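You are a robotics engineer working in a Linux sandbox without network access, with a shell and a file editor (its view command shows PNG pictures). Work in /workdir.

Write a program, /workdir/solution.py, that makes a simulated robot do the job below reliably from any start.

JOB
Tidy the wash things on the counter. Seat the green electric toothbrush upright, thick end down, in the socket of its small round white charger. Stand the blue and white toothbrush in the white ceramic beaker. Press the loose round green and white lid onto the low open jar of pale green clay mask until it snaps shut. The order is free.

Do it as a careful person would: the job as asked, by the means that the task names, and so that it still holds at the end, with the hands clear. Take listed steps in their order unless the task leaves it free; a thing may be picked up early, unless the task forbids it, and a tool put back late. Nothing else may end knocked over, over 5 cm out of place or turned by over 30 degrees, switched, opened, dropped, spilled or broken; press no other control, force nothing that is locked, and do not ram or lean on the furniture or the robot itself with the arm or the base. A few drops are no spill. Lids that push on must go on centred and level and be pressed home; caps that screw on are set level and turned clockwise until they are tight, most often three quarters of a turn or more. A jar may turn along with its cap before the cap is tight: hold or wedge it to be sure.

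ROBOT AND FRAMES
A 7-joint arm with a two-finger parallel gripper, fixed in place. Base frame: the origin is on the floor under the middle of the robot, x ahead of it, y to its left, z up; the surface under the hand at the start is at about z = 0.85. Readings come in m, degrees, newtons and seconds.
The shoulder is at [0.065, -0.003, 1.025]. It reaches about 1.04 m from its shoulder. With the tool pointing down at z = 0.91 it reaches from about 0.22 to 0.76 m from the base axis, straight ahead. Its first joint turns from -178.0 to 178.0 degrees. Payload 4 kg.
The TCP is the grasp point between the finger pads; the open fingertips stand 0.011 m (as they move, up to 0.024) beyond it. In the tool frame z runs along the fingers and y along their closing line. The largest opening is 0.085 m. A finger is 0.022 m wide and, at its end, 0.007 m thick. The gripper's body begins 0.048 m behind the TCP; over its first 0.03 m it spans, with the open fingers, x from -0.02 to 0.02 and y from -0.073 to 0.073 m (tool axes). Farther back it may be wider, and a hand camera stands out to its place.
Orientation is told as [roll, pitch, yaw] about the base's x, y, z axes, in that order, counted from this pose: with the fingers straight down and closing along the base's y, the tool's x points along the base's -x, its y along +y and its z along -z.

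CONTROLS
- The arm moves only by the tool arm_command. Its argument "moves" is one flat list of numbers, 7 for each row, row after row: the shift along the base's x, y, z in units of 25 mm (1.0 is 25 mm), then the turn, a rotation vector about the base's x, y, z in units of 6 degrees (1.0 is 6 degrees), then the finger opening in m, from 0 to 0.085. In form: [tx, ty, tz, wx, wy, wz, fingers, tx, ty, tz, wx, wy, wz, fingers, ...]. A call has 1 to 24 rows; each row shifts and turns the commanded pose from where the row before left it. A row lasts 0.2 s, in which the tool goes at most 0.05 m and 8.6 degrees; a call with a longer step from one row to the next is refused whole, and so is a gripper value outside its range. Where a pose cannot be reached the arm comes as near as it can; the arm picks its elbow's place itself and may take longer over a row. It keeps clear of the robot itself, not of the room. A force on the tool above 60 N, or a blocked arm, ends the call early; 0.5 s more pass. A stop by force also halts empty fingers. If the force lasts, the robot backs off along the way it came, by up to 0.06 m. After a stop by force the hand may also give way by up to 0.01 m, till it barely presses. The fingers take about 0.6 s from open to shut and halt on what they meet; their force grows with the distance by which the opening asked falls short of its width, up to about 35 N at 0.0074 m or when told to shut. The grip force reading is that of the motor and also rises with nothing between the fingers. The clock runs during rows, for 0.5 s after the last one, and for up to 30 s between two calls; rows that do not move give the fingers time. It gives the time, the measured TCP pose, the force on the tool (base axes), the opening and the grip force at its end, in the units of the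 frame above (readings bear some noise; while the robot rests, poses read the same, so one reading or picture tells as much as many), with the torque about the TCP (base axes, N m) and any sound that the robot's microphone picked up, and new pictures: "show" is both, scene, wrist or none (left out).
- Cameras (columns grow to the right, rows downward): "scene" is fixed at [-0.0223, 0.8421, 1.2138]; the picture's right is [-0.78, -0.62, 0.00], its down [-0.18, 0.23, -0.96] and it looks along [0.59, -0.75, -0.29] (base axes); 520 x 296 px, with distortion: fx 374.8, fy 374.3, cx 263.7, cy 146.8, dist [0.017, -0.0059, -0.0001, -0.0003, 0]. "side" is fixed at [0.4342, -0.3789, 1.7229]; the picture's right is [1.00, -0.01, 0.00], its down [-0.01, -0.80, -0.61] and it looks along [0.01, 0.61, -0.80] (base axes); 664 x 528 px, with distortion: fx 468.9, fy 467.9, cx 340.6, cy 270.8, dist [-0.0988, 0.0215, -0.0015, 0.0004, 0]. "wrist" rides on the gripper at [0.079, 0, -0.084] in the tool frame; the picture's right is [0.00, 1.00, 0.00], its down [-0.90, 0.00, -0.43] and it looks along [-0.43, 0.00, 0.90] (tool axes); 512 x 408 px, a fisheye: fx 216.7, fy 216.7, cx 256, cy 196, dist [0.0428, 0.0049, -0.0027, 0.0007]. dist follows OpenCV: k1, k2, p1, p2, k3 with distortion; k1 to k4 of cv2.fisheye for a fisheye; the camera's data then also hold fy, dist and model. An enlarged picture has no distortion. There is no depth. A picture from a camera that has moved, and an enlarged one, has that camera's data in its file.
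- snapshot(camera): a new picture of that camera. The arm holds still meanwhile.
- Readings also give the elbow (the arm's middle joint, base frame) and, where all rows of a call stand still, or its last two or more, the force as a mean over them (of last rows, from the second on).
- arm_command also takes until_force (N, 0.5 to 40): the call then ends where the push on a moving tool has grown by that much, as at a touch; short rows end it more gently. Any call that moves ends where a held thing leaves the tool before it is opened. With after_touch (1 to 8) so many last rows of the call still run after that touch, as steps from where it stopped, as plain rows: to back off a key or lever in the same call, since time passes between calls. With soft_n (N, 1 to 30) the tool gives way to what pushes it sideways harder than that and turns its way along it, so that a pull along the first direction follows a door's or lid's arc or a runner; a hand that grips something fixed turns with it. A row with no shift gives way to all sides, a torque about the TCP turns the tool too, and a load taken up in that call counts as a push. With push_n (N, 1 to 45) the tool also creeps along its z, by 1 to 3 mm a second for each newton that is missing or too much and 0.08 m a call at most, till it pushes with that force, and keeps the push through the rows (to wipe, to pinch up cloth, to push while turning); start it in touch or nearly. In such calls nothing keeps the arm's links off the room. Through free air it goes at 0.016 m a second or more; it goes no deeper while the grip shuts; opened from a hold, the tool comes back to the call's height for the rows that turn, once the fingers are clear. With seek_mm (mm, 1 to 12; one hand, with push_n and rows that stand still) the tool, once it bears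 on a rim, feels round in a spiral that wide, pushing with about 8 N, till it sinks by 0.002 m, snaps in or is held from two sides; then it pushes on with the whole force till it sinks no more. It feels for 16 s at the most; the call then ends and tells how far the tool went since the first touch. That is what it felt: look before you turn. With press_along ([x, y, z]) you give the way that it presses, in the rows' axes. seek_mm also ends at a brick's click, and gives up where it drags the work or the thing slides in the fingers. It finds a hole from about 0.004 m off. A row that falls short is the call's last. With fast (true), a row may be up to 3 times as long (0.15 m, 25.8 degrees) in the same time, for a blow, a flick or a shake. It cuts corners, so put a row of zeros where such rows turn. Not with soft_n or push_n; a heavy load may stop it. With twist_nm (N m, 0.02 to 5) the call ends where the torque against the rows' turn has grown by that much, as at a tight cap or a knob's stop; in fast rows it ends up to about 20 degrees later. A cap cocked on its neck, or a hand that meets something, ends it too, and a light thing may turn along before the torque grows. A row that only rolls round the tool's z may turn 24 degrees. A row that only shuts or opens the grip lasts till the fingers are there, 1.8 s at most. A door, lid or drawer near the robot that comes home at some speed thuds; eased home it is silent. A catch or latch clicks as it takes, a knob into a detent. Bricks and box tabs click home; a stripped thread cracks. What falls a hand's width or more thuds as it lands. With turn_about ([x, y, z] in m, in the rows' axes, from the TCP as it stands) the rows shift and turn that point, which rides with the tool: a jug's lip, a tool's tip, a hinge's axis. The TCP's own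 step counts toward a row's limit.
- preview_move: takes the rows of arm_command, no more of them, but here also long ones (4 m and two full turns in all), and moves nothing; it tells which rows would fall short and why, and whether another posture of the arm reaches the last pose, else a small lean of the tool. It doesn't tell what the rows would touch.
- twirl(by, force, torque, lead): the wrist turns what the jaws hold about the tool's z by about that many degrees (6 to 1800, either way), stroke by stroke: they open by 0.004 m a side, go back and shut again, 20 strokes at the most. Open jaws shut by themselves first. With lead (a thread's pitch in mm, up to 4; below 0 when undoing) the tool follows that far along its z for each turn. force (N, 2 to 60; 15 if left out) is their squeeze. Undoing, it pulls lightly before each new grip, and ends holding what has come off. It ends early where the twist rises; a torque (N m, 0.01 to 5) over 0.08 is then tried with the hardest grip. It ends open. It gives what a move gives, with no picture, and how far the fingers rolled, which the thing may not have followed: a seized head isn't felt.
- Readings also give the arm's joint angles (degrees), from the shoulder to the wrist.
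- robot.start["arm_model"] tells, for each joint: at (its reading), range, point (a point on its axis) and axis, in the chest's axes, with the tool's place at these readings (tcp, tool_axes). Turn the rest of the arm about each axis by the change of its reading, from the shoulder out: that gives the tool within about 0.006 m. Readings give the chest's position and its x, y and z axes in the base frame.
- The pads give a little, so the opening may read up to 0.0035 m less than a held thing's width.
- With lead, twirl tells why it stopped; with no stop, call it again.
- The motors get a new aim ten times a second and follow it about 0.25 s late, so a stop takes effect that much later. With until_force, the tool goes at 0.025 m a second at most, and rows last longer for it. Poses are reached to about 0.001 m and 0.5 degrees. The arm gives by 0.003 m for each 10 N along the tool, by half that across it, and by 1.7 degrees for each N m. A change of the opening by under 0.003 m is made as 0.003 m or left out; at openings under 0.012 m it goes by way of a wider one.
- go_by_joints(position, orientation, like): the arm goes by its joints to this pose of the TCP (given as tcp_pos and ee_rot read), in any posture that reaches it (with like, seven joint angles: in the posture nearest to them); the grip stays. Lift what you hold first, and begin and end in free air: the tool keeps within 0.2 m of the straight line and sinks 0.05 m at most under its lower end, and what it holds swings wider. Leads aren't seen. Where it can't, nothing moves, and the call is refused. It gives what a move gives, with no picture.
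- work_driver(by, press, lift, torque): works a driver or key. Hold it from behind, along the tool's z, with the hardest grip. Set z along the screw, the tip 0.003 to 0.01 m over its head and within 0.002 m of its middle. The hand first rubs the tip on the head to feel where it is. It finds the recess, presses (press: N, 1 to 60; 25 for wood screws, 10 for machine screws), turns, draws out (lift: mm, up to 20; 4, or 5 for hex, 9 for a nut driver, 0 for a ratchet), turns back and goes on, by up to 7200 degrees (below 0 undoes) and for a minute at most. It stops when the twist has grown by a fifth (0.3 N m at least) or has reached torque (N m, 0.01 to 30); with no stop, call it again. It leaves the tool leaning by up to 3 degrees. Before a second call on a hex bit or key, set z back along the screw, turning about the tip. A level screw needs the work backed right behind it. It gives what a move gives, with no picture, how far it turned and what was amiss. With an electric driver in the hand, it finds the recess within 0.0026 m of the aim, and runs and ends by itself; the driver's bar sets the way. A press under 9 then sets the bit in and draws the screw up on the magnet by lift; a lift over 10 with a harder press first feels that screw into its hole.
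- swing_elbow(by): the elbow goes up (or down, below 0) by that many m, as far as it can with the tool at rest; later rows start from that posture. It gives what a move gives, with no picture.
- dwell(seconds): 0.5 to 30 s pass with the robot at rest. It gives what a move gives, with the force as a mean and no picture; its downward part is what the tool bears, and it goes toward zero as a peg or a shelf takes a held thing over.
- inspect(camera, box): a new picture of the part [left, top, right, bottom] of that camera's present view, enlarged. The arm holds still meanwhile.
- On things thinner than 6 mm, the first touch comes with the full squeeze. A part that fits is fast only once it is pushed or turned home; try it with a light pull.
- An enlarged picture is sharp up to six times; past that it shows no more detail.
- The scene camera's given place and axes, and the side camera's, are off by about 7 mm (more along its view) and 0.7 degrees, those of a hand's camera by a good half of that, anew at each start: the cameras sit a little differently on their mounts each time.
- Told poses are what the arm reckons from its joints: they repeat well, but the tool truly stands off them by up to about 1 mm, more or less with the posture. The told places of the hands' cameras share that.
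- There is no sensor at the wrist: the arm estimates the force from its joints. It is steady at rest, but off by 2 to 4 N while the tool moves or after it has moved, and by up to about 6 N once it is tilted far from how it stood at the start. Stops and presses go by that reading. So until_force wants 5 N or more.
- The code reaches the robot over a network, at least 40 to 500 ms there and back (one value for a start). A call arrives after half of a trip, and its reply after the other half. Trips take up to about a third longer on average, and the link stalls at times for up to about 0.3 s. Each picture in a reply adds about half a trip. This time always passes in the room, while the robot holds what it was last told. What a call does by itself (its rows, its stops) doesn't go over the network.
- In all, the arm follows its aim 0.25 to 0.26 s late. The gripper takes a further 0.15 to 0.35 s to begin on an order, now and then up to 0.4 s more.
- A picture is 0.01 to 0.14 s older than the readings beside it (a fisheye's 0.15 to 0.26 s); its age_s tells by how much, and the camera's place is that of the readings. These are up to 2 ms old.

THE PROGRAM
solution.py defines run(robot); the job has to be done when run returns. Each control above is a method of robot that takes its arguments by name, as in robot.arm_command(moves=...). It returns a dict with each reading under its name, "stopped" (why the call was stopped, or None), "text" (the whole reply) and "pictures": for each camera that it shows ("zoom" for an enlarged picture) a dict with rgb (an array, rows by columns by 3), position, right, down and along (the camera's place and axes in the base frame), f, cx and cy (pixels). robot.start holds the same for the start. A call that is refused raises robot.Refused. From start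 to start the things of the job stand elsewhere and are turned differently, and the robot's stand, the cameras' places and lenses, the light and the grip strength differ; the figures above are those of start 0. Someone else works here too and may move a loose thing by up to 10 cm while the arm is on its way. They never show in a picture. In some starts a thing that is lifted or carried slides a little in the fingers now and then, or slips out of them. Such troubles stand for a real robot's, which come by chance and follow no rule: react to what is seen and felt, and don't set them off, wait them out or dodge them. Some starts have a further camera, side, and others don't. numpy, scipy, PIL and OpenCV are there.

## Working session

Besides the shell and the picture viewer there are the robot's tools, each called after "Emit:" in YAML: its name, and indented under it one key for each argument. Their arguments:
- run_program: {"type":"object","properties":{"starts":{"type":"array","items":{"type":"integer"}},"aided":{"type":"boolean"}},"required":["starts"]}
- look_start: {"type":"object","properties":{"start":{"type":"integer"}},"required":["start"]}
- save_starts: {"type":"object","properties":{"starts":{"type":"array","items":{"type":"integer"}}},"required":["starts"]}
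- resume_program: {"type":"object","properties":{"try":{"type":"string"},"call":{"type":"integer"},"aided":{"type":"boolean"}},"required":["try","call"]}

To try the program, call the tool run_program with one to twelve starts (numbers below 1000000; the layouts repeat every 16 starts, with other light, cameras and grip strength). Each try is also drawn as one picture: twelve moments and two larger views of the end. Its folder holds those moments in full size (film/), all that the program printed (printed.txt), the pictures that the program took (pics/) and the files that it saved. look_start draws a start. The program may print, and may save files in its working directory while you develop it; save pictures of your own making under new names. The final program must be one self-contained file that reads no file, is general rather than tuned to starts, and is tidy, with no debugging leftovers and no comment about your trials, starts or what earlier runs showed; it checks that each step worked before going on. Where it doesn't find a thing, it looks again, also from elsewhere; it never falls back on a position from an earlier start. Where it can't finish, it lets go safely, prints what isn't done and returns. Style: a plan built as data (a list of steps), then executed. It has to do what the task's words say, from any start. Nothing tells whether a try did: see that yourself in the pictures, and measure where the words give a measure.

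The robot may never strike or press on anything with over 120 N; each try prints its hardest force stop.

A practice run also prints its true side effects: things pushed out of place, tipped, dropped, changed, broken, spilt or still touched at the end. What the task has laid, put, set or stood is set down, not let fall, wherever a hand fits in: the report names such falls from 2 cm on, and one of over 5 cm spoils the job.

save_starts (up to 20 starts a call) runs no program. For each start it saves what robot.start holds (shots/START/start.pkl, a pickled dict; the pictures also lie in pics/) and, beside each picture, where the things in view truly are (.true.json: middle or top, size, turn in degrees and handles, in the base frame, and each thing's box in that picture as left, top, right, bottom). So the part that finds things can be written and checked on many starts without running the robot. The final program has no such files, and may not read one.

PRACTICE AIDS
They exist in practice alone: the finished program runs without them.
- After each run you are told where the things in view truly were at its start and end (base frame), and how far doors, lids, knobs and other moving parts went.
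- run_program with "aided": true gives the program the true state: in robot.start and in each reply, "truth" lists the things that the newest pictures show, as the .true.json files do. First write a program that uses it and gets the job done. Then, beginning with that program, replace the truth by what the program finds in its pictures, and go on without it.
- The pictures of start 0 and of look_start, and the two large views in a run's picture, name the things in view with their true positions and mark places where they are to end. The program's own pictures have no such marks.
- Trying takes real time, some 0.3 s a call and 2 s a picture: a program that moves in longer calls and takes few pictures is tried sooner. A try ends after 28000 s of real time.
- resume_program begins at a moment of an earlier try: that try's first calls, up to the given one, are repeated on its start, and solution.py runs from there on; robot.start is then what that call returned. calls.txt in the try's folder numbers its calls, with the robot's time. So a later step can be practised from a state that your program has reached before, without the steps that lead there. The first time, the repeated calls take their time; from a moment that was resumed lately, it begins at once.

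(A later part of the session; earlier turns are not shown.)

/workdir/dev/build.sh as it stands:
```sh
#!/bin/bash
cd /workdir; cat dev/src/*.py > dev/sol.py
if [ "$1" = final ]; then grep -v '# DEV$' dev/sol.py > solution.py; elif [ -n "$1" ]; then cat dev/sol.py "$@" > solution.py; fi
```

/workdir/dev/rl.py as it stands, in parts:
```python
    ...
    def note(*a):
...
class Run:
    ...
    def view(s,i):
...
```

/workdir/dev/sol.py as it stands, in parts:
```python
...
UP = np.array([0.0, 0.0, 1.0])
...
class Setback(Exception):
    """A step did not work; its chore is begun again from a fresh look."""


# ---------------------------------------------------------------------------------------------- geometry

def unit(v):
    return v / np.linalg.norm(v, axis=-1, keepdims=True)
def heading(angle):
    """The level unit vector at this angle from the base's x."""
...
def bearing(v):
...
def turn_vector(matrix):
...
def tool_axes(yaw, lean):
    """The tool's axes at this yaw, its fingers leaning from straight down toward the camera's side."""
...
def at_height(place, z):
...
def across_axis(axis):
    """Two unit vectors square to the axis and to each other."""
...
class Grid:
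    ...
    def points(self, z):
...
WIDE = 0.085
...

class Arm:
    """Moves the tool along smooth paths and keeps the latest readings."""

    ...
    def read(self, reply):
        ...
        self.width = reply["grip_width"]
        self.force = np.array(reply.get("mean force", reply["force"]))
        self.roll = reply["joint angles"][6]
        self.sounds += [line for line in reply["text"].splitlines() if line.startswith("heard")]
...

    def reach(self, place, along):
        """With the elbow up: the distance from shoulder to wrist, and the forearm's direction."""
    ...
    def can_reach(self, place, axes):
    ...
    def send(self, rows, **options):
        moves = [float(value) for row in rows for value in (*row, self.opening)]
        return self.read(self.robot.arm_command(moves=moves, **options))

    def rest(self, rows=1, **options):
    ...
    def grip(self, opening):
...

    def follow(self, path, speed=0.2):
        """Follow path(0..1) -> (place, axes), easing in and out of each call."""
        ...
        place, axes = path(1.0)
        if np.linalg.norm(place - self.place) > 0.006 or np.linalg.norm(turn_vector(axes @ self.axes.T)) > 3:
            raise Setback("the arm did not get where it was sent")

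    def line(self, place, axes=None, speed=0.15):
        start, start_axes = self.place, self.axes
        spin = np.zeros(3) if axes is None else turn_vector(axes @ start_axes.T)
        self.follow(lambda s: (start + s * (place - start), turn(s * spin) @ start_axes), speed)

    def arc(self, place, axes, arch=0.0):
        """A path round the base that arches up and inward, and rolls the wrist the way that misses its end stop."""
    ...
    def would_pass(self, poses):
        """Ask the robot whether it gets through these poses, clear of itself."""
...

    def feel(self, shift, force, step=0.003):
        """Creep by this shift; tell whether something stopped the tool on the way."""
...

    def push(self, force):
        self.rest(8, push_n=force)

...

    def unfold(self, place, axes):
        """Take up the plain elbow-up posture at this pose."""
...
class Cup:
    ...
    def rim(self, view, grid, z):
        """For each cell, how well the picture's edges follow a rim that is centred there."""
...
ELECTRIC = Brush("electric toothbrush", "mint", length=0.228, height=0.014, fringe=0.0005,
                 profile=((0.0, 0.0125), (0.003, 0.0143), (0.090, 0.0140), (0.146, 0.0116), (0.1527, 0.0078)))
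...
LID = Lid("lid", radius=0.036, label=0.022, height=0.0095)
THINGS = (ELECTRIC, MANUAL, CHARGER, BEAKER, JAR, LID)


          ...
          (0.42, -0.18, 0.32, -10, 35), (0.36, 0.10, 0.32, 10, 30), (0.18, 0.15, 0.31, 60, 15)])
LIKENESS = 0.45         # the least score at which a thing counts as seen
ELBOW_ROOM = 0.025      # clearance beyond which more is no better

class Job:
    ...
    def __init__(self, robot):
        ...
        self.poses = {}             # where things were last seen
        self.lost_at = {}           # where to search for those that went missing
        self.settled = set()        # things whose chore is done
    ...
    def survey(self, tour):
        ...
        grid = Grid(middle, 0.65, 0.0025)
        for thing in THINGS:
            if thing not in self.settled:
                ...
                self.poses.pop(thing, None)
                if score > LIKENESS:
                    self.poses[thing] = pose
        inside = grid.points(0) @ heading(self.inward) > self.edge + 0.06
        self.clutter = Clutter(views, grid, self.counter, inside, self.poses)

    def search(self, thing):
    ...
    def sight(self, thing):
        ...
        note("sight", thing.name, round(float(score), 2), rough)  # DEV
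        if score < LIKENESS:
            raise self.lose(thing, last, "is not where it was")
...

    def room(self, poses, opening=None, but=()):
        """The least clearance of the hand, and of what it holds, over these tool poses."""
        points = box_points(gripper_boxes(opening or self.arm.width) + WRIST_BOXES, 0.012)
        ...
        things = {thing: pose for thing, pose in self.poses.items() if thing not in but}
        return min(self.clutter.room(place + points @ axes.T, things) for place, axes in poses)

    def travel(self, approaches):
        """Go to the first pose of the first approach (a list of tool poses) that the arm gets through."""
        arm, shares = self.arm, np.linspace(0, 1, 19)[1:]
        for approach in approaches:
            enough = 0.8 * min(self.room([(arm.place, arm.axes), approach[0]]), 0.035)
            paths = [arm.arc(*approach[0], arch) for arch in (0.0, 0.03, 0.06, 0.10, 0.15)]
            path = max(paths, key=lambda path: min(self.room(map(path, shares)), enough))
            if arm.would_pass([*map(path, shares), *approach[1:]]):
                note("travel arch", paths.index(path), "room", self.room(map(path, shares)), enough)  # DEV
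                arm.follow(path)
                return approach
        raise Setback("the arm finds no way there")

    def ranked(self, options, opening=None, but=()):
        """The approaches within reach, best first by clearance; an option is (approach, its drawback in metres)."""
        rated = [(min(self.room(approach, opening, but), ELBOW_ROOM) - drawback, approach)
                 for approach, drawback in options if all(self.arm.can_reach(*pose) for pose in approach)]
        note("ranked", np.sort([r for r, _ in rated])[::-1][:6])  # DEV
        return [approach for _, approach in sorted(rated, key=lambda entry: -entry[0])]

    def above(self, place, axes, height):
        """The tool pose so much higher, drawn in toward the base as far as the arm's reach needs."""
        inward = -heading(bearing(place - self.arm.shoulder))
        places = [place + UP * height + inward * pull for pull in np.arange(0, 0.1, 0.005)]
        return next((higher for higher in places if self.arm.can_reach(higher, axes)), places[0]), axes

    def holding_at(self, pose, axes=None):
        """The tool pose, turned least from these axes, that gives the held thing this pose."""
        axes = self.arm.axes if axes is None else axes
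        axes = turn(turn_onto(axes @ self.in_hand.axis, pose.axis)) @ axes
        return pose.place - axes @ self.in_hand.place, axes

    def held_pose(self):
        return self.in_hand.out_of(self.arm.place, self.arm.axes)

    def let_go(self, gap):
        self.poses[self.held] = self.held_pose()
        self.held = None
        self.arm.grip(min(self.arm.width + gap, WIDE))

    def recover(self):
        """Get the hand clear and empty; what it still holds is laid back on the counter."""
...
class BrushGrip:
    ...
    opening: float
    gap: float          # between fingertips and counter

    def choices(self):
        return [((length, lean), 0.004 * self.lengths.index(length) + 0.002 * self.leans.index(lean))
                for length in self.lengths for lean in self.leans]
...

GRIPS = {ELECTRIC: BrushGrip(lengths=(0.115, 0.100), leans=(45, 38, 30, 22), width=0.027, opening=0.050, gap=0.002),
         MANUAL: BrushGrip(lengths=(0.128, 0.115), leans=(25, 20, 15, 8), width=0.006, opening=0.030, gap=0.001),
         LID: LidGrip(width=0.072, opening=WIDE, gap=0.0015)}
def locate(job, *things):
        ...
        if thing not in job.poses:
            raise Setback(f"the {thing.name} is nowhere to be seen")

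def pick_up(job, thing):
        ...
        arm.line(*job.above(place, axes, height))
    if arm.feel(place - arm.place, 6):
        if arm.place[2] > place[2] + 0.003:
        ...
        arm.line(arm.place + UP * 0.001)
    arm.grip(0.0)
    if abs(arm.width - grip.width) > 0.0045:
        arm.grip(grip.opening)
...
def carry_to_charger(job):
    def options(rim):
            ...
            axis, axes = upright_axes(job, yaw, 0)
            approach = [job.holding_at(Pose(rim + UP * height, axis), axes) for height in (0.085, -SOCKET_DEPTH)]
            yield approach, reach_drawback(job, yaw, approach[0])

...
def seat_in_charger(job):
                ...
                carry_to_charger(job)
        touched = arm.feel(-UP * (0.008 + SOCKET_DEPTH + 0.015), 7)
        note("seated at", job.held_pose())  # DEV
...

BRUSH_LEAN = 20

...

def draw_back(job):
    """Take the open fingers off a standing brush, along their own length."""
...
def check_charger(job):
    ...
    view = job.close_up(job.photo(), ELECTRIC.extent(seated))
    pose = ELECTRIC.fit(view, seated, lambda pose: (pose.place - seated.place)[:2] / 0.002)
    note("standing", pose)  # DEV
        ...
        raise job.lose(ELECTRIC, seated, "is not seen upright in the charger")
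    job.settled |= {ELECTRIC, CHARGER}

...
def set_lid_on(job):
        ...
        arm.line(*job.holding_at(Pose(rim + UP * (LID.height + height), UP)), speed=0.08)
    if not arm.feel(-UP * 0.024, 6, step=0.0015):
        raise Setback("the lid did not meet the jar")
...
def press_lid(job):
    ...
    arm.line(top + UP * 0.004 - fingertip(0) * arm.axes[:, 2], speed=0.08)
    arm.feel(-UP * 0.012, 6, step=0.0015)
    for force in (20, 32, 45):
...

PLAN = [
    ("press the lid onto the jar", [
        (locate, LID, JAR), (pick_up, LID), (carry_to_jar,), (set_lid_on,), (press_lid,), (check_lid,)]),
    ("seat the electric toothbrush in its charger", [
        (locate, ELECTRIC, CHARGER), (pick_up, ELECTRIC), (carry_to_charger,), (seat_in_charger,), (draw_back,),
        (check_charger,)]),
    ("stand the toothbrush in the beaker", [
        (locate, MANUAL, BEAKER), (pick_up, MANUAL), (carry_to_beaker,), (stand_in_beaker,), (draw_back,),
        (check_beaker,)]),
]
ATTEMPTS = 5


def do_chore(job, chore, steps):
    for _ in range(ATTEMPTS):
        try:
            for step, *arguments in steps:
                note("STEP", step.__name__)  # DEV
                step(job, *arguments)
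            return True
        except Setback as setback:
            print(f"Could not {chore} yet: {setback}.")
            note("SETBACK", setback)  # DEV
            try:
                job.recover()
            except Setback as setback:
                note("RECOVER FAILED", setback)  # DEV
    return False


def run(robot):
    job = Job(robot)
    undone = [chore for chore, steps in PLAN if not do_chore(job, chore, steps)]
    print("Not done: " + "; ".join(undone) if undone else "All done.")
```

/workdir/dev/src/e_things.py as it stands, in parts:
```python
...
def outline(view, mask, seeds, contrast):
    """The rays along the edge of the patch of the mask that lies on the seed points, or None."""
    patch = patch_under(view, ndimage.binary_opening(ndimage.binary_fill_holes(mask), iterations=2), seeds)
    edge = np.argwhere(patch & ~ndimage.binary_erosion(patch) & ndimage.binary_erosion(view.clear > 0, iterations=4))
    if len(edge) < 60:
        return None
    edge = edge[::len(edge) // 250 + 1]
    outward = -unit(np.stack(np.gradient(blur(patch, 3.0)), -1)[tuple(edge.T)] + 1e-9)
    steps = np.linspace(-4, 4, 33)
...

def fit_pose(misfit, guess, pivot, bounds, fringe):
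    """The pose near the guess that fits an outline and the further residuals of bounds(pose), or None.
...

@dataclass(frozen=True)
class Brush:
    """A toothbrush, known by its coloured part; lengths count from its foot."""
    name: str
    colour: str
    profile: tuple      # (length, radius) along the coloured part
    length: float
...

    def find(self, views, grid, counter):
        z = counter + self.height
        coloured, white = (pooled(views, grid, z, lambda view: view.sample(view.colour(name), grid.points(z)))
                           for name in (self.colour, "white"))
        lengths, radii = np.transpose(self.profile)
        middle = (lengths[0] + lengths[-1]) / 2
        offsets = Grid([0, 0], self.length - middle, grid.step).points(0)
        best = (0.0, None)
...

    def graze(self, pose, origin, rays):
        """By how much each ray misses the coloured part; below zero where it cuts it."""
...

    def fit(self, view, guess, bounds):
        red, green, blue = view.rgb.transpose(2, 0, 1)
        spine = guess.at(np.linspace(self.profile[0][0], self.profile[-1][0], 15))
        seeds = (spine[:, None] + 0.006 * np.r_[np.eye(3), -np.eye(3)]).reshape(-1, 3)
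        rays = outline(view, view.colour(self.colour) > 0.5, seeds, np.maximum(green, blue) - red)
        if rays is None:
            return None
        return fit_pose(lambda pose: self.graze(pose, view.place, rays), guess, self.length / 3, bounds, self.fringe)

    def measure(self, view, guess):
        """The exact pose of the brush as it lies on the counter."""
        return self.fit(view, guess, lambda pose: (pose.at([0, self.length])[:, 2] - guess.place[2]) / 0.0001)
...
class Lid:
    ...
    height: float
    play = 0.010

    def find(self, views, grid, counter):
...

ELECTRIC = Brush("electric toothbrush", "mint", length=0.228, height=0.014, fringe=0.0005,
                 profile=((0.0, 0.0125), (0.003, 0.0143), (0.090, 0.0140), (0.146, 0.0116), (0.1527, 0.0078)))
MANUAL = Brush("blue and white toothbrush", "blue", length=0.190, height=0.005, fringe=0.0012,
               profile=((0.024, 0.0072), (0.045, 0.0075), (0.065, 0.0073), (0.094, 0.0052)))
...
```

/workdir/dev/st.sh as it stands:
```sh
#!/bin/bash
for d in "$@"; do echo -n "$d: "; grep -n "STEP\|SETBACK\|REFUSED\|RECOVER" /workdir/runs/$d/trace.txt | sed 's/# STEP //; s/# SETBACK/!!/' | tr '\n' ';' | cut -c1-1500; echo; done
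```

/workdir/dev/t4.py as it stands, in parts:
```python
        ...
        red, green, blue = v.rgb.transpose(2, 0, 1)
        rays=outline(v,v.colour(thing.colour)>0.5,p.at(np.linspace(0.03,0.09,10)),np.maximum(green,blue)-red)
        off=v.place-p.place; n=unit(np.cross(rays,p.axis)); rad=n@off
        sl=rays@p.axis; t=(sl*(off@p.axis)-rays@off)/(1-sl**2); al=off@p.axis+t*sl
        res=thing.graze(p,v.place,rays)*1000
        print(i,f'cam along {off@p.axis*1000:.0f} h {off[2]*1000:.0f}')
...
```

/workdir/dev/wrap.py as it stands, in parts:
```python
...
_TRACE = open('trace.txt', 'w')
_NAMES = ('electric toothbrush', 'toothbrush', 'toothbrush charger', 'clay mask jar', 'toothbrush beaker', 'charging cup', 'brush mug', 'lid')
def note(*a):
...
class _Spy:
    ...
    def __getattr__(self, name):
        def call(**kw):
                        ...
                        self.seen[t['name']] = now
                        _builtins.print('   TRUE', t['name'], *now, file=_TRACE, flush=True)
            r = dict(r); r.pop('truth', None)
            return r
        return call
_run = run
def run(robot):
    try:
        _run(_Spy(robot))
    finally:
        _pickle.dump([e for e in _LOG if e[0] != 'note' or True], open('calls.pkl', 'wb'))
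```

View /workdir/dev/v/a.png

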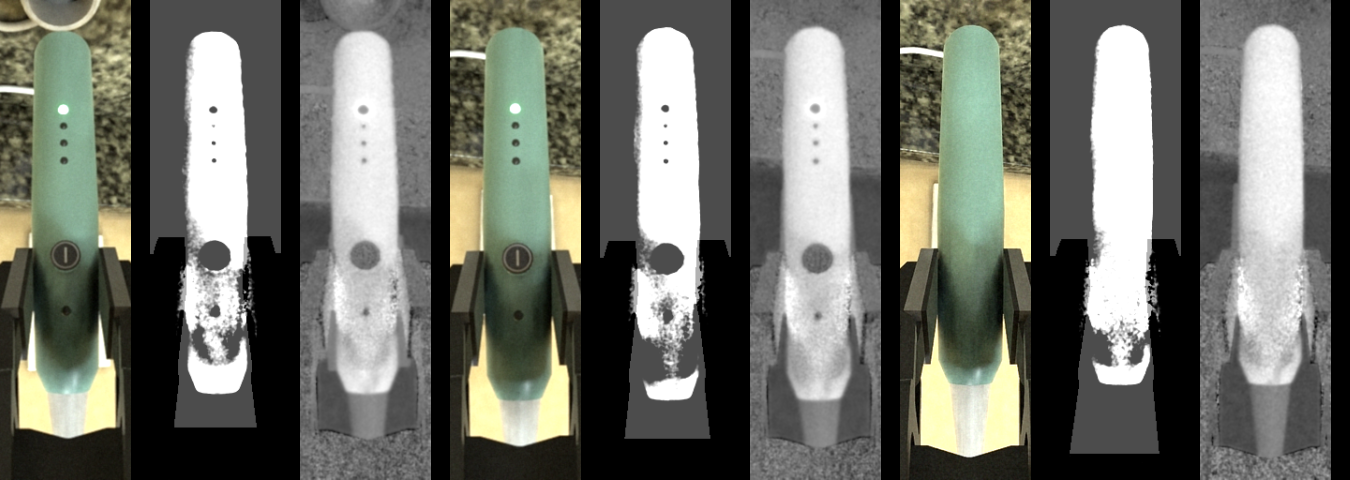

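```bash
cd /workdir/dev && python3 - <<'E'
p='src/e_things.py'; s=open(p).read()
s=s.replace("rays = outline(view, view.colour(self.colour) > 0.5, seeds, np.maximum(green, blue) - red)\n        if rays is None:\n            return None\n        return fit_pose(lambda pose: self.graze(pose, view.place, rays), guess, self.length / 3, bounds, self.fringe)",
"rays = outline(view, view.colour(self.tint) > 0.5, seeds, np.maximum(green, blue) - red)\n        return fit_pose(self, view.place, rays, guess, bounds)")
s=s.replace("""    colour: str
    profile""","""    colour: str         # that tells it from other things
    tint: str           # that it keeps in any light
    profile""")
s=s.replace('"mint", length','"mint", "greenish", length').replace('"blue", length','"blue", "blue", length')
old=s[s.index("def fit_pose("):s.index("@dataclass(frozen=True)\nclass Brush")]
s=s.replace(old,'''def fit_pose(thing, origin, rays, guess, bounds):
    """The thing's pose near the guess that fits its outline's rays and the residuals of bounds(pose), or None."""
    rays = rays[np.abs(thing.misfit(guess, origin, rays)) < 0.025]
    if len(rays) < 60:
        return None
    rays = rays[::len(rays) // 250 + 1]
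    sideways = across_axis(guess.axis)

    def pose_of(values):
        axis = unit(guess.axis + values[3:5] * 0.02 @ sideways)
        return Pose(guess.at(thing.middle) + values[:3] * 0.001 - thing.middle * axis, axis)

    def gaps(values):
        return thing.misfit(pose_of(values), origin, rays) - values[5] * thing.fringe

    def residuals(values, tolerance):
        off = gaps(values) / tolerance
        return np.r_[np.sign(off) * np.sqrt(np.log1p(off ** 2) * 60 / len(off)), bounds(pose_of(values)), values[5]]

    values = np.zeros(6)
    for tolerance in (0.003, 0.0005):
        values = least_squares(residuals, values, args=(tolerance,), max_nfev=40, xtol=1e-4, ftol=1e-4).x
    fitting, near = (np.sum(np.abs(gaps(values)) < limit) for limit in (0.001, 0.008))
    note("fit", values, "inliers", f"{fitting}/{near}/{len(rays)}", "median mm", (np.median(np.abs(gaps(values))) * 1000).round(2))  # DEV
    return pose_of(values) if fitting > max(0.6 * near, 0.35 * len(rays)) and abs(values[5]) < 3 else None


''')
s=s.replace("def graze(self, pose","def misfit(self, pose")
s=s.replace('''lies on the seed points, or None."""
    patch = patch_under''','''lies on the seed points."""
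    patch = patch_under''')
s=s.replace("""    if len(edge) < 60:
        return None
    edge = edge[::len(edge) // 250 + 1]
""","")
old=s[s.index("        if rays is None:\n            return None\n\n        def misfit(pose):"):s.index("    def measure(self, view, guess):\n        \"\"\"The exact pose of the lid")]
s=s.replace(old,"""        return fit_pose(self, view.place, rays, guess, bounds)

""")
s=s.replace('''    def fit(self, view, guess, bounds):
        green = patch''','''    def misfit(self, pose, origin, rays):
        """By how much each ray misses the label's edge."""
        hits = origin + rays * ((pose.place - origin) @ pose.axis / (rays @ pose.axis))[:, None]
        return np.linalg.norm(hits - pose.place, axis=1) - self.label

    def fit(self, view, guess, bounds):
        green = patch''')
s=s.replace("    play = 0.010\n","    middle, fringe, play = 0.0, 0.00002, 0.010\n")
s=s.replace('''    def find(self, views, grid, counter):
        z = counter + self.height
        coloured, white''','''    @property
    def middle(self):
        return (self.profile[0][0] + self.profile[-1][0]) / 2

    def find(self, views, grid, counter):
        z = counter + self.height
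        coloured, white''')
s=s.replace("        middle = (lengths[0] + lengths[-1]) / 2\n","        middle = self.middle\n")
open(p,'w').write(s)
E
sed -i 's/thing.graze/thing.misfit/; s/thing.colour)/thing.tint)/' t4.py
./build.sh; python3 t3.py 006_start0 007_start0 007_start13 007_start5 | grep -v " lid err" | cut -c1-130
```

```text
006_start0 332 elec err [ 0.2 -1.6  0.6] tilt 90.0 90 fit [ 0.5 -0.9  0.1  0.  -0.1 -0.4] 204/227/231 0.07
006_start0 348 elec err [ 1.2 -0.2  0.9] tilt 0.2 1 fit [ 0.4  0.1  0.9  0.   0.5 -0.4] 212/212/212 0.08
006_start0 358 elec err [ 1.3 -0.4  0.5] tilt 0.7 1 fit [ 0.3  0.3 -0.3 -0.  -0.1 -0.4] 210/210/210 0.1
007_start0 125 elec err [-0.3 -1.4  1.1] tilt 89.7 90 fit [-0.7 -1.3  0.2 -0.6  0.1 -0.4] 194/224/229 0.08
007_start0 141 elec err [ 0.7 -0.8  0.6] tilt 1.0 1 fit [ 0.8 -0.4  0.4  0.  -0.5 -0.5] 214/214/214 0.09
007_start0 151 elec err [ 0.7 -0.2  0.1] tilt 0.1 0 fit [-0.2  0.3  0.2 -0.   0.1 -0.5] 213/213/213 0.09
007_start0 624 blue err [ 1.2  0.5 -3.7] tilt 89.4 1 fit [ 0.  -0.2 -1.1  0.4  0.6 -0.3] 193/193/193 0.03
007_start0 639 blue err [ 2.8  3.  -1. ] tilt 19.6 69 fit [-0.2  1.2 -1.7 -0.6  0.7  0.1] 246/246/246 0.05
007_start13 123 elec err [-0.5 -1.   1.7] tilt 89.7 90 fit [-0.4  0.4  0.7  0.   0.2 -0.6] 186/203/211 0.08
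007_start13 200 elec err [-1.  -0.8  0.6] tilt 90.4 90 fit [-1.5 -0.6 -0.1  0.3 -0.3 -0.3] 201/201/201 0.06
007_start13 215 elec err [1.2 1.2 0.5] tilt 0.4 1 fit [ 0.4  0.2 -2.2 -0.1  0.4 -0.4] 196/226/227 0.14
007_start13 225 elec err [1.1 1.  0.2] tilt 0.1 1 fit [ 0.1  0.  -0.  -0.2  0.5 -0.2] 194/220/222 0.13
007_start5 244 elec err [ 1.2 -0.6  0.4] tilt 89.6 90 fit [-0.  -0.6  0.1 -0.6  0.3 -0.4] 191/200/200 0.07
007_start5 259 elec err [ 0.9  1.1 -0.8] tilt 2.2 2 fit [-0.1  0.7  0.   0.7 -0.1 -0.3] 193/236/238 0.15
007_start5 269 elec err [ 0.4  2.2 -0.8] tilt 0.5 1 fit [-0.3  0.8  0.7  0.7  0.2 -0.2] 205/222/222 0.12
007_start5 494 blue err [-0.7 -1.1 -4.5] tilt 89.2 11 fit [-0.  -0.1 -1.3 -0.3  0.7  0. ] 242/242/242 0.06
007_start5 509 blue err [-2.4  2.  -0.3] tilt 19.4 70 fit [ 0.2 -0.1  0.  -0.2  0.2 -0.1] 247/247/247 0.08
```

```bash
cd /workdir/runs && grep -h "^# survey\|^# search" 007_start*/trace.txt 006_start0/trace.txt | sed 's/Pose.*//' | awk '{s=$NF; $NF=""; a[$0]=a[$0]" "s} END{for(k in a) print k":"a[k]}' | sort; grep "survey elec" 007_start5/trace.txt | cut -c1-150
```

```text
# search electric toothbrush : 0.16 0.2 0.16
# search lid : 0.86
# survey beaker : 0.95 0.98 0.86 0.97 0.84 0.99 0.86 0.98 0.86 0.93 0.92 0.93 0.98 0.85 0.99 0.88 0.99 0.95 0.98 0.97 0.95 0.97 0.98 0.98
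# survey blue and white toothbrush : 0.87 0.88 0.87 0.88 0.86 0.88 0.86 0.87 0.88 0.87 0.88 0.88 0.88 0.85 0.91 0.86 0.91 0.9 0.89 0.85 0.87 0.88 0.88 0.89
# survey charger : 0.9 0.44 0.36 0.41 0.38 0.39 0.39 0.42 0.36 1.0 1.0 0.45 0.34 0.43 0.36 0.41 0.39 0.95 0.52 0.5 0.9 0.89 0.89 0.89
# survey electric toothbrush : 0.87 0.44 0.33 0.44 0.33 0.44 0.34 0.43 0.34 0.92 0.85 0.37 0.26 0.59 0.48 0.59 0.51 0.83 0.45 0.45 0.87 0.84 0.84 0.86
# survey jar : 0.62 0.57 0.59 0.66 0.65 0.52 0.56 0.61 0.58
# survey lid : 0.81 0.86 0.81 0.77 0.77 0.83 0.81 0.83 0.84
# survey electric toothbrush 0.83 Pose(place=array([0.1746, 0.3689, 0.8632]), axis=array([-1.,  0.,  0.]))
# survey electric toothbrush 0.45 Pose(place=array([0.4623, 0.8137, 0.8632]), axis=array([0.9945, 0.1045, 0.    ]))
# survey electric toothbrush 0.45 Pose(place=array([0.462 , 0.8135, 0.8632]), axis=array([0.9945, 0.1045, 0.    ]))
```

```bash
cd /workdir/dev && python3 - <<'E'
p='src/e_things.py'; s=open(p).read()
s=s.replace("THINGS = (ELECTRIC, MANUAL, CHARGER, BEAKER, JAR, LID)\n","LIKENESS = {ELECTRIC: 0.6, MANUAL: 0.5, CHARGER: 0.5, BEAKER: 0.5, JAR: 0.35, LID: 0.5}     # least scores of find\n")
open(p,'w').write(s)

p='src/b_arm.py'; s=open(p).read()
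s=s.replace("""        self.force = np.array(reply.get("mean force", reply["force"]))
""","""        self.elbow = np.array(reply["elbow"])
""")
old=s[s.index("    def feel(self"):s.index("    def push(self")]
s=s.replace(old,'''    def feel(self, shift, step=0.003):
        """Creep by this shift; tell whether something stopped the tool on the way."""
        count = int(np.clip(np.ceil(np.linalg.norm(shift) / step), 1, 24))
        return bool(self.send([[*shift / count / 0.025, 0, 0, 0]] * count, until_force=TOUCH))

''')
s=s.replace('''    def unfold(self''','''    def lift_elbow(self):
        """Over many moves the elbow wanders sideways, and the joints toward their ends."""
        along = self.axes[:, 2]
        highest = self.place - self.hand * along - self.forearm * self.reach(self.place, along)[1]
        if np.linalg.norm(highest - self.elbow) > 0.09:
            self.read(self.robot.swing_elbow(by=float(np.clip(highest[2] - self.elbow[2], 0.02, 0.3))))

    def unfold(self''')
s=s.replace('''        return self.read(self.robot.arm_command(moves=moves, **options))
''','''        stopped = self.read(self.robot.arm_command(moves=moves, **options))
        if stopped and "left the tool" in stopped:
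            raise Setback("it slipped out of the fingers")
        return stopped
''')
s=s.replace("class Arm:","TOUCH = 10      # newtons; well over what the force reading does by itself in a move\n\n\nclass Arm:")
open(p,'w').write(s)

p='src/a_head.py'; s=open(p).read()
s=s.replace('''fresh look."""
''','''fresh look."""


class Impasse(Setback):
    """Beginning again would not help."""
''')
open(p,'w').write(s)

p='src/f_job.py'; s=open(p).read()
s=s.replace("LIKENESS = 0.45         # the least score at which a thing counts as seen\n","")
s=s.replace("for thing in THINGS:","for thing in LIKENESS:").replace("score > LIKENESS:","score > LIKENESS[thing]:").replace("score < LIKENESS:","score < 0.75 * LIKENESS[thing]:")
s=s.replace("""        inside = grid.points(0) @ heading(self.inward) > self.edge + 0.06
        self.clutter = Clutter(views, grid, self.counter, inside, self.poses)
""","""        if self.clutter is None or set(self.poses) - self.ever_seen:
            inside = grid.points(0) @ heading(self.inward) > self.edge + 0.06
            self.clutter = Clutter(views, grid, self.counter, inside, self.poses)
        self.ever_seen |= set(self.poses)
""")
s=s.replace("        self.lost_at = {}  ","        self.ever_seen = set()\n        self.lost_at = {}  ")
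s=s.replace("def room(self, poses, opening=None, but=()):","def room(self, poses, opening=None, but=(), wary=False):")
s=s.replace("The least clearance of the hand, and of what it holds, over these tool poses.","The clearance of the hand, and of what it holds, at each of these tool poses.")
s=s.replace("return min(self.clutter.room(place + points @ axes.T, things) for place, axes in poses)","return np.array([self.clutter.room(place + points @ axes.T, things, wary) for place, axes in poses])")
old=s[s.index("    def travel(self"):s.index("    def above(self")]
s=s.replace(old,'''    def travel(self, approaches):
        """Go to the first pose of the first approach (a list of tool poses) that the arm gets through."""
        arm, shares = self.arm, np.linspace(0, 1, 19)[1:]
        self.rise_clear()
        arm.lift_elbow()
        for last_try in (False, True):
            for approach in approaches[:10]:
                def cost(arch):
                    room = self.room(map(arm.arc(*approach[0], arch), shares), wary=True)
                    return np.maximum(ELBOW_ROOM - room, 0).sum() + 0.1 * arch

                arch = min((0.0, 0.03, 0.06, 0.10, 0.15), key=cost)
                path = arm.arc(*approach[0], arch)
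                if arm.would_pass([*map(path, shares), *approach[1:]]):
                    note("travel arch", arch, "room", (self.room(map(path, shares), wary=True) * 1000).astype(int))  # DEV
                    arm.follow(path)
                    return approach
            if approaches and not last_try:
                home = at_height(arm.shoulder + 0.42 * heading(self.inward), self.counter + 0.3), tool_axes(self.inward + 180, 0)
                arm.line(at_height(arm.place - 0.3 * (arm.place - home[0]), home[0][2]), exact=False)
                arm.unfold(*home)
        raise Setback("the arm finds no way there")

    def rise_clear(self):
        """Go straight up till the hand, and what it holds, is clear of the things about it."""
        poses = [self.above(self.arm.place, self.arm.axes, rise) for rise in np.arange(0, 0.13, 0.02)]
        clear = np.minimum(self.room(poses, wary=True), 0.8 * ELBOW_ROOM).argmax()
        if clear:
            self.arm.line(*poses[clear], exact=False)

    def ranked(self, options, opening=None, but=()):
        """The approaches within reach, best first by clearance; an option is (approach, its drawback in metres)."""
        rated = [(min(*self.room(approach, opening, but), ELBOW_ROOM) - drawback, approach)
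                 for approach, drawback in options if all(self.arm.can_reach(*pose) for pose in approach)]
        note("ranked", np.sort([r for r, _ in rated])[::-1][:6])  # DEV
        return [approach for _, approach in sorted(rated, key=lambda entry: -entry[0])]

''')
old=s[s.index("    def recover(self):"):]
s=s.replace(old,'''    def put_back(self):
        """Lay the held thing down where it was taken from."""
        arm = self.arm
        place, axes = self.holding_at(*self.taken_from)
        self.travel([[self.above(place, axes, 0.10)]])
        arm.line(place + UP * 0.03, axes)
        arm.feel(-UP * 0.03)
        self.let_go(0.02)

    def recover(self):
        """Get the hand empty and clear."""
        arm = self.arm
        arm.rest()
        if self.held and arm.width < 0.0015:
            self.lost_at[self.held], self.held = arm.place, None
        if self.held:
            self.rise_to(0.25)
            self.put_back()
        self.rise_to(0.17)
        arm.grip(WIDE)

    def rise_to(self, height):
        rise = min(self.counter + height - self.arm.place[2], 0.12)
        if rise > 0.005:
            self.arm.line(*self.above(self.arm.place, self.arm.axes, rise), exact=False)


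''')
open(p,'w').write(s)

p='src/b_arm.py'; s=open(p).read()
s=s.replace("def follow(self, path, speed=0.2):","def follow(self, path, speed=0.2, exact=True):")
s=s.replace("""        if np.linalg.norm(place - self.place) > 0.006 or np.linalg.norm(turn_vector(axes @ self.axes.T)) > 3:
""","""        astray = np.linalg.norm(place - self.place) > 0.006 or np.linalg.norm(turn_vector(axes @ self.axes.T)) > 3
        if exact and astray:
""")
s=s.replace("def line(self, place, axes=None, speed=0.15):","def line(self, place, axes=None, speed=0.15, exact=True):")
s=s.replace("@ start_axes), speed)","@ start_axes), speed, exact)")
open(p,'w').write(s)

p='src/g_steps.py'; s=open(p).read()
s=s.replace("lengths=(0.115, 0.100), leans=(45, 38, 30, 22), width=0.027, opening=0.050, gap=0.002","lengths=(0.131,), leans=(45, 38, 30, 22, 14), width=0.024, opening=0.048, gap=0.003")
s=s.replace("lengths=(0.128, 0.115), leans=(25, 20, 15, 8), width=0.006, opening=0.030, gap=0.001","lengths=(0.130, 0.122), leans=(25, 20, 15, 8, 0), width=0.007, opening=0.026, gap=0.001")
old=s[s.index("    if arm.feel(place - arm.place, 6):"):s.index("    arm.grip(0.0)\n    if abs(")]
s=s.replace(old,"""    if arm.feel(place - UP * grip.probe - arm.place):
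        note("touched", arm.place[2] - place[2])  # DEV
        if arm.place[2] > place[2] + 0.003:
            raise job.lose(thing, job.poses[thing], "is in the way of the fingers")
        place = at_height(place, arm.place[2] + 0.0012)
    if grip.probe or arm.place[2] < place[2] - 0.001:
        arm.line(place, axes)
""")
s=s.replace("    gap: float          # between fingertips and counter\n","    gap: float          # between fingertips and counter\n    probe: float = 0.0  # how much lower the fingertips first feel for the counter\n")
s=s.replace("opening=0.026, gap=0.001","opening=0.026, gap=0.001, probe=0.010")
s=s.replace("""    gap: float

    def choices""","""    gap: float
    probe = 0.0

    def choices""")
s=s.replace("SOCKET_DEPTH + 0.015), 7)","SOCKET_DEPTH + 0.015))").replace("arm.feel(-UP * 0.024, 6, step","arm.feel(-UP * 0.024, step").replace("arm.feel(-UP * 0.012, 6, step","arm.feel(-UP * 0.014, step")
old=s[s.index("BRUSH_LEAN = 20"):s.index("def draw_back")]
s=s.replace(old,'''BRUSH_LEAN = 14


def beaker_path(job, rim, yaw):
    """Tool poses with the brush's foot over the beaker and on the middle of its floor, leaning toward the far rim."""
    axis, axes = upright_axes(job, yaw, BRUSH_LEAN)
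    return [job.holding_at(Pose(rim + UP * height, axis), axes) for height in (0.025, 0.002 - BEAKER_DEPTH)]


def carry_to_beaker(job):
    def options(rim):
        for yaw in reach_yaws(rim):
            path = beaker_path(job, rim, yaw)
            lookout = path[0][0] - 0.06 * heading(yaw) + UP * 0.01, path[0][1]
            yield [lookout, *path], reach_drawback(job, yaw, lookout)

    bring_over(job, BEAKER, options)


def stand_in_beaker(job):
    arm = job.arm
    job.check_hold()
    over, down = beaker_path(job, job.poses[BEAKER].place, bearing(-arm.axes[:, 0]))
    arm.line(*over, speed=0.08)
    arm.feel(down[0] - arm.place, step=0.005)
    if arm.place[2] > down[0][2] + 0.015:
        raise Setback("the toothbrush does not reach the beaker's floor")
    job.let_go(0.025)


''')
old=s[s.index("PLAN = ["):s.index("def run(robot)")]
s=s.replace(old,'''PLAN = [
    ("seat the electric toothbrush in its charger", [
        (locate, ELECTRIC, CHARGER), (pick_up, ELECTRIC), (carry_to_charger,), (seat_in_charger,), (draw_back,),
        (check_charger,)]),
    ("stand the toothbrush in the beaker", [
        (locate, MANUAL, BEAKER), (pick_up, MANUAL), (carry_to_beaker,), (stand_in_beaker,), (draw_back,),
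        (check_beaker,)]),
    ("press the lid onto the jar", [
        (locate, LID, JAR), (pick_up, LID), (carry_to_jar,), (set_lid_on,), (press_lid,), (check_lid,)]),
]
ATTEMPTS = 6


def clear_hand(job):
    for _ in range(3):
        try:
            return job.recover()
        except (Setback, job.robot.Refused) as setback:
            print(f"Could not clear the hand yet: {setback}.")
            note("RECOVER FAILED", setback)  # DEV


def do_chore(job, chore, steps):
    for _ in range(ATTEMPTS):
        try:
            for step, *arguments in steps:
                note("STEP", step.__name__)  # DEV
                step(job, *arguments)
            return True
        except (Setback, job.robot.Refused) as setback:
            print(f"Could not {chore} yet: {setback}.")
            note("SETBACK", setback)  # DEV
            clear_hand(job)
            if isinstance(setback, Impasse):
                break
    return False


''')
s=s.replace('raise Setback(f"the {thing.name} is nowhere','raise Impasse(f"the {thing.name} is nowhere')
s=s.replace("""    print("Not done""","""    clear_hand(job)
    print("Not done""")
s=s.replace("lambda pose: (pose.place - seated.place)[:2] / 0.002)","lambda pose: (pose.place - seated.place) / [0.001, 0.001, 0.0002])")
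s=s.replace("    job.settled |= {ELECTRIC, CHARGER}","    job.poses[ELECTRIC] = pose\n    job.settled |= {ELECTRIC, CHARGER}")
s=s.replace("""            approach = [job.holding_at(Pose(rim + UP * height, axis), axes) for height in (0.085, -SOCKET_DEPTH)]
""","""            feet = (rim + UP * 0.085 - 0.03 * heading(yaw), rim + UP * 0.035, rim - UP * SOCKET_DEPTH)
            approach = [job.holding_at(Pose(foot, axis), axes) for foot in feet]
""")
open(p,'w').write(s)

p='wrap.py'; s=open(p).read()
s=s.replace("""                        _builtins.print('   TRUE', t['name'], *now, file=_TRACE, flush=True)
""","""                        _builtins.print('   TRUE', t['name'], *now, file=_TRACE, flush=True)
                elif t['name'] in ('tumbler', 'hair dryer', 'guest tray', 'mouthwash bottle', 'nail brush') or 'bottle' in t['name']:
                    known = self.seen.setdefault('other ' + t['name'], [])
                    gaps = [np.linalg.norm(np.subtract(t['centre'], k)) for k in known]
                    if not gaps or (min(gaps) > 0.06 and t['name'] == 'tumbler' and len(known) < 2): known.append(t['centre'])
                    elif min(gaps) > 0.0018:
                        known[int(np.argmin(gaps))] = t['centre']
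                        _builtins.print('   NUDGED', t['name'], t['centre'], round(min(gaps), 3), file=_TRACE, flush=True)
""")
s=s.replace("_NAMES = ('electric toothbrush', 'toothbrush', 'toothbrush charger', 'clay mask jar', 'toothbrush beaker', 'charging cup', 'brush mug', 'lid')","_NAMES = ('electric toothbrush', 'toothbrush', 'clay mask jar', 'charging cup', 'brush mug', 'lid')\ndef print(text):\n    _builtins.print(text.split('yet: ')[-1].replace('electric toothbrush', 'EB').replace('blue and white toothbrush', 'MB')[:70])")
open(p,'w').write(s)
E
sed -i 's/RECOVER"/RECOVER\\|NUDGED"/; s/| tr /| sed "s,electric toothbrush,EB,; s,blue and white toothbrush,MB," | tr /' st.sh; ./build.sh dev/wrap.py; python3 -m pyflakes sol.py 2>&1 | grep -v "'note'" | head
```

```text
python3.13: No module named pyflakes
```

Emit:
run_program:
  starts: [0,13,5,9]
  aided: true

```text
start 0: the program ran to its end; ended at 584 s after 316 calls; force stops 0; side effects: none; picture: runs/008_start0/film.png
truly, at the start (base frame, m): electric toothbrush middle [0.303, 0.274, 0.864], turned -138.0 degrees; charging cup top [0.669, 0.54, 0.863], turned 132.0 degrees; toothbrush middle [0.434, 0.176, 0.858], turned 42.0 degrees; brush mug top [0.651, 0.403, 0.857], turned 89.0 degrees; clay mask jar middle [0.596, -0.112, 0.875], turned -136.0 degrees; hair dryer middle [0.419, 0.547, 0.888], turned 132.0 degrees; tumbler middle [0.497, 0.387, 0.903], turned 132.0 degrees; hair dryer switch middle [0.462, 0.513, 0.904], slid to 0.0 (shut 0.0, open 0.016); tumbler middle [0.541, 0.292, 0.903], turned 132.0 degrees; coaster middle [0.497, 0.387, 0.852], turned 132.0 degrees; coaster middle [0.541, 0.292, 0.852], turned 132.0 degrees
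truly, at the end (base frame, m): electric toothbrush middle [0.666, 0.538, 0.978], turned 148.0 degrees; charging cup top [0.669, 0.54, 0.863], turned 132.0 degrees; toothbrush middle [0.434, 0.177, 0.858], turned 42.0 degrees; brush mug top [0.651, 0.403, 0.857], turned 89.0 degrees; clay mask jar middle [0.596, -0.112, 0.875], turned -136.0 degrees; lid middle [0.596, -0.112, 0.898], turned 133.0 degrees; lid middle [0.8, 0.001, 0.932], turned -38.0 degrees; small shower gel bottle middle [0.8, 0.001, 0.893], turned -38.0 degrees; lid middle [0.801, 0.135, 0.938], turned -53.0 degrees; lid middle [0.767, 0.173, 0.938], turned -44.0 degrees; small shampoo bottle middle [0.801, 0.135, 0.899], turned -53.0 degrees; small conditioner bottle middle [0.767, 0.173, 0.899], turned -44.0 degrees; guest tray middle [0.718, 0.182, 0.861], turned 132.0 degrees; nail brush middle [0.903, 0.079, 0.867], turned -153.0 degrees; tumbler middle [0.541, 0.292, 0.903], turned 132.0 degrees; top right drawer middle [0.843, -0.199, 0.667], slid to 0.0 (shut 0.0, open 0.42)
truly, parts that move: hair dryer switch slides from 0 (shut) to 16 (open) mm: 0 at the start, 0 to 0 on the way, 0 at the end; toothbrush key slides from 0 (shut) to 2 (open) mm: -0 at the start, -0 to -0 on the way, -0 at the end; top left drawer slides from 0 (shut) to 420 (open) mm: 0 at the start, 0 to 0 on the way, 0 at the end; left cupboard door turns from 0 (shut) to 100 (open) degrees: 0 at the start, 0 to 0 on the way, 0 at the end; top right drawer slides from 0 (shut) to 420 (open) mm: 0 at the start, 0 to 0 on the way, 0 at the end
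the beaker is not where it was.
the beaker is not where it was.
the beaker is not where it was.
the beaker is not where it was.
the beaker is not where it was.
the beaker is not where it was.
Not done: stand the toothbrush in the beaker

start 13: the program ran to its end; ended at 241 s after 173 calls; force stops 0; side effects: toothbrush was dropped, not set down; picture: runs/008_start13/film.png
truly, at the start (base frame, m): electric toothbrush middle [0.422, -0.025, 0.864], turned -180.0 degrees; charging cup top [0.872, -0.068, 0.863], turned 90.0 degrees; toothbrush middle [0.439, -0.273, 0.858], turned -62.0 degrees; brush mug top [0.814, -0.409, 0.857], turned 23.0 degrees; clay mask jar middle [0.344, -0.475, 0.875], turned -8.0 degrees; toothbrush key middle [0.422, -0.031, 0.878], slid to -0.0 (shut 0.0, open 0.002); tumbler middle [0.642, -0.069, 0.903], turned 90.0 degrees; hair dryer middle [0.69, 0.103, 0.888], turned 90.0 degrees; tumbler middle [0.612, -0.169, 0.903], turned 90.0 degrees; coaster middle [0.642, -0.069, 0.852], turned 90.0 degrees; hair dryer switch middle [0.7, 0.049, 0.904], slid to 0.0 (shut 0.0, open 0.016); coaster middle [0.612, -0.169, 0.852], turned 90.0 degrees
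truly, at the end (base frame, m): electric toothbrush middle [0.871, -0.068, 0.978], turned 105.0 degrees; charging cup top [0.872, -0.068, 0.863], turned 90.0 degrees; toothbrush middle [0.748, -0.419, 0.879], turned -43.0 degrees; brush mug top [0.814, -0.409, 0.857], turned 23.0 degrees; clay mask jar middle [0.344, -0.475, 0.875], turned -8.0 degrees; lid middle [0.344, -0.475, 0.898], turned 92.0 degrees; lid middle [0.613, -0.559, 0.932], turned -80.0 degrees; small shower gel bottle middle [0.613, -0.559, 0.893], turned -80.0 degrees; lid middle [0.703, -0.458, 0.938], turned -95.0 degrees; lid middle [0.702, -0.409, 0.938], turned -85.0 degrees; small shampoo bottle middle [0.703, -0.458, 0.899], turned -95.0 degrees; guest tray middle [0.673, -0.369, 0.861], turned 90.0 degrees; small conditioner bottle middle [0.702, -0.409, 0.899], turned -85.0 degrees; tumbler middle [0.612, -0.169, 0.903], turned 90.0 degrees; nail brush middle [0.743, -0.568, 0.867], turned 165.0 degrees; coaster middle [0.612, -0.169, 0.852], turned 90.0 degrees
truly, parts that move: toothbrush key slides from 0 (shut) to 2 (open) mm: -0 at the start, -0 to -0 on the way, -0 at the end; hair dryer switch slides from 0 (shut) to 16 (open) mm: 0 at the start, 0 to 0 on the way, 0 at the end; top left drawer slides from 0 (shut) to 420 (open) mm: 0 at the start, 0 to 0 on the way, 0 at the end; left cupboard door turns from 0 (shut) to 100 (open) degrees: 0 at the start, 0 to 0 on the way, 0 at the end; top right drawer slides from 0 (shut) to 420 (open) mm: 0 at the start, 0 to 0 on the way, 0 at the end
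it slipped out of the fingers.
it slipped out of the fingers.
the arm finds no way there.
the arm finds no way there.
the arm finds no way there.
the arm finds no way there.
Not done: stand the toothbrush in the beaker

start 5: the program ran to its end; ended at 228 s after 156 calls; force stops 0; side effects: none; picture: runs/008_start5/film.png
truly, at the start (base frame, m): electric toothbrush middle [0.059, 0.369, 0.864], turned -90.0 degrees; charging cup top [0.104, 0.819, 0.863], turned 180.0 degrees; toothbrush middle [0.281, 0.384, 0.858], turned 150.0 degrees; brush mug top [0.187, 0.688, 0.857], turned -5.0 degrees; clay mask jar middle [0.47, 0.345, 0.875], turned -68.0 degrees; toothbrush key middle [0.066, 0.369, 0.878], slid to -0.0 (shut 0.0, open 0.002); tumbler middle [0.104, 0.589, 0.903], turned 180.0 degrees; hair dryer middle [-0.068, 0.637, 0.888], turned 180.0 degrees; tumbler middle [0.204, 0.559, 0.903], turned 180.0 degrees; coaster middle [0.104, 0.589, 0.852], turned 180.0 degrees; hair dryer switch middle [-0.014, 0.647, 0.904], slid to 0.0 (shut 0.0, open 0.016); coaster middle [0.204, 0.559, 0.852], turned 180.0 degrees; toothbrush beaker middle [0.187, 0.688, 0.903], turned -5.0 degrees
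truly, at the end (base frame, m): electric toothbrush middle [0.105, 0.817, 0.978], turned -39.0 degrees; charging cup top [0.104, 0.819, 0.863], turned 180.0 degrees; toothbrush middle [0.17, 0.704, 0.95], turned 133.0 degrees; brush mug top [0.187, 0.688, 0.857], turned -5.0 degrees; clay mask jar middle [0.47, 0.345, 0.875], turned -68.0 degrees; lid middle [0.47, 0.345, 0.898], turned -176.0 degrees; lid middle [0.594, 0.558, 0.932], turned 10.0 degrees; small shower gel bottle middle [0.594, 0.558, 0.893], turned 10.0 degrees; lid middle [0.494, 0.649, 0.938], turned -5.0 degrees; lid middle [0.444, 0.649, 0.938], turned 4.0 degrees; guest tray middle [0.404, 0.619, 0.861], turned 180.0 degrees; small shampoo bottle middle [0.494, 0.649, 0.899], turned -5.0 degrees; small conditioner bottle middle [0.444, 0.649, 0.899], turned 4.0 degrees; tumbler middle [0.204, 0.559, 0.903], turned 180.0 degrees; coaster middle [0.204, 0.559, 0.852], turned 180.0 degrees; nail brush middle [0.604, 0.688, 0.867], turned -105.0 degrees
truly, parts that move: toothbrush key slides from 0 (shut) to 2 (open) mm: -0 at the start, -0 to -0 on the way, -0 at the end; hair dryer switch slides from 0 (shut) to 16 (open) mm: 0 at the start, 0 to 0 on the way, 0 at the end; top left drawer slides from 0 (shut) to 420 (open) mm: 0 at the start, 0 to 0 on the way, 0 at the end; left cupboard door turns from 0 (shut) to 100 (open) degrees: 0 at the start, 0 to 0 on the way, 0 at the end; make-up mirror light key slides from 0 (shut) to 2 (open) mm: -0 at the start, -0 to -0 on the way, -0 at the end
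the EB is not where it was.
the arm did not get where it was sent.
All done.

start 9: the program ran to its end; ended at 568 s after 382 calls; force stops 0; side effects: none; picture: runs/008_start9/film.png
truly, at the start (base frame, m): electric toothbrush middle [0.016, 0.377, 0.864], turned -87.0 degrees; charging cup top [0.036, 0.829, 0.863], turned -177.0 degrees; toothbrush middle [0.227, 0.459, 0.858], turned -170.0 degrees; brush mug top [0.09, 0.722, 0.857], turned -116.0 degrees; clay mask jar middle [0.272, 0.367, 0.875], turned 118.0 degrees; lid middle [0.589, 0.428, 0.855], turned -177.0 degrees; lid middle [0.54, 0.595, 0.932], turned 13.0 degrees; tumbler middle [0.15, 0.574, 0.903], turned -177.0 degrees; toothbrush key middle [0.023, 0.377, 0.878], slid to -0.0 (shut 0.0, open 0.002); lid middle [0.385, 0.677, 0.938], turned 7.0 degrees; small shower gel bottle middle [0.54, 0.595, 0.893], turned 13.0 degrees; coaster middle [0.15, 0.574, 0.852], turned -177.0 degrees; guest tray middle [0.347, 0.645, 0.861], turned -177.0 degrees; lid middle [0.435, 0.68, 0.938], turned -2.0 degrees; small conditioner bottle middle [0.385, 0.677, 0.899], turned 7.0 degrees; small shampoo bottle middle [0.435, 0.68, 0.899], turned -2.0 degrees
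truly, at the end (base frame, m): electric toothbrush middle [0.037, 0.827, 0.978], turned -165.0 degrees; charging cup top [0.036, 0.829, 0.863], turned -177.0 degrees; toothbrush middle [0.078, 0.733, 0.941], turned 142.0 degrees; brush mug top [0.09, 0.722, 0.857], turned -116.0 degrees; clay mask jar middle [0.272, 0.367, 0.875], turned 118.0 degrees; lid middle [0.534, 0.394, 0.855], turned -53.0 degrees; lid middle [0.54, 0.595, 0.932], turned 13.0 degrees; small shower gel bottle middle [0.54, 0.595, 0.893], turned 13.0 degrees; lid middle [0.435, 0.68, 0.938], turned -2.0 degrees; small shampoo bottle middle [0.435, 0.68, 0.899], turned -2.0 degrees; lid middle [0.385, 0.677, 0.938], turned 7.0 degrees; small conditioner bottle middle [0.385, 0.677, 0.899], turned 7.0 degrees; guest tray middle [0.347, 0.645, 0.861], turned -177.0 degrees; nail brush middle [0.543, 0.726, 0.867], turned -102.0 degrees; face cloth middle [0.773, 0.68, 0.853], its own corners [[0.894, 0.824, 0.853], [0.647, 0.806, 0.853], [0.659, 0.552, 0.853], [0.907, 0.57, 0.853]], 100% lying open; tumbler middle [0.15, 0.574, 0.903], turned -177.0 degrees
truly, parts that move: toothbrush key slides from 0 (shut) to 2 (open) mm: -0 at the start, -0 to -0 on the way, -0 at the end; hair dryer switch slides from 0 (shut) to 16 (open) mm: 0 at the start, 0 to 0 on the way, 0 at the end
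Looking from short of a viewpoint: the arm did not get where it was se
it slipped out of the fingers.
the jar is not where it was.
the jar is not where it was.
it slipped out of the fingers.
the lid cannot be made out from close by.
the lid cannot be made out from close by.
the lid cannot be made out from close by.
Looking from short of a viewpoint: the arm did not get where it was se
the lid cannot be made out from close by.
Not done: press the lid onto the jar
```

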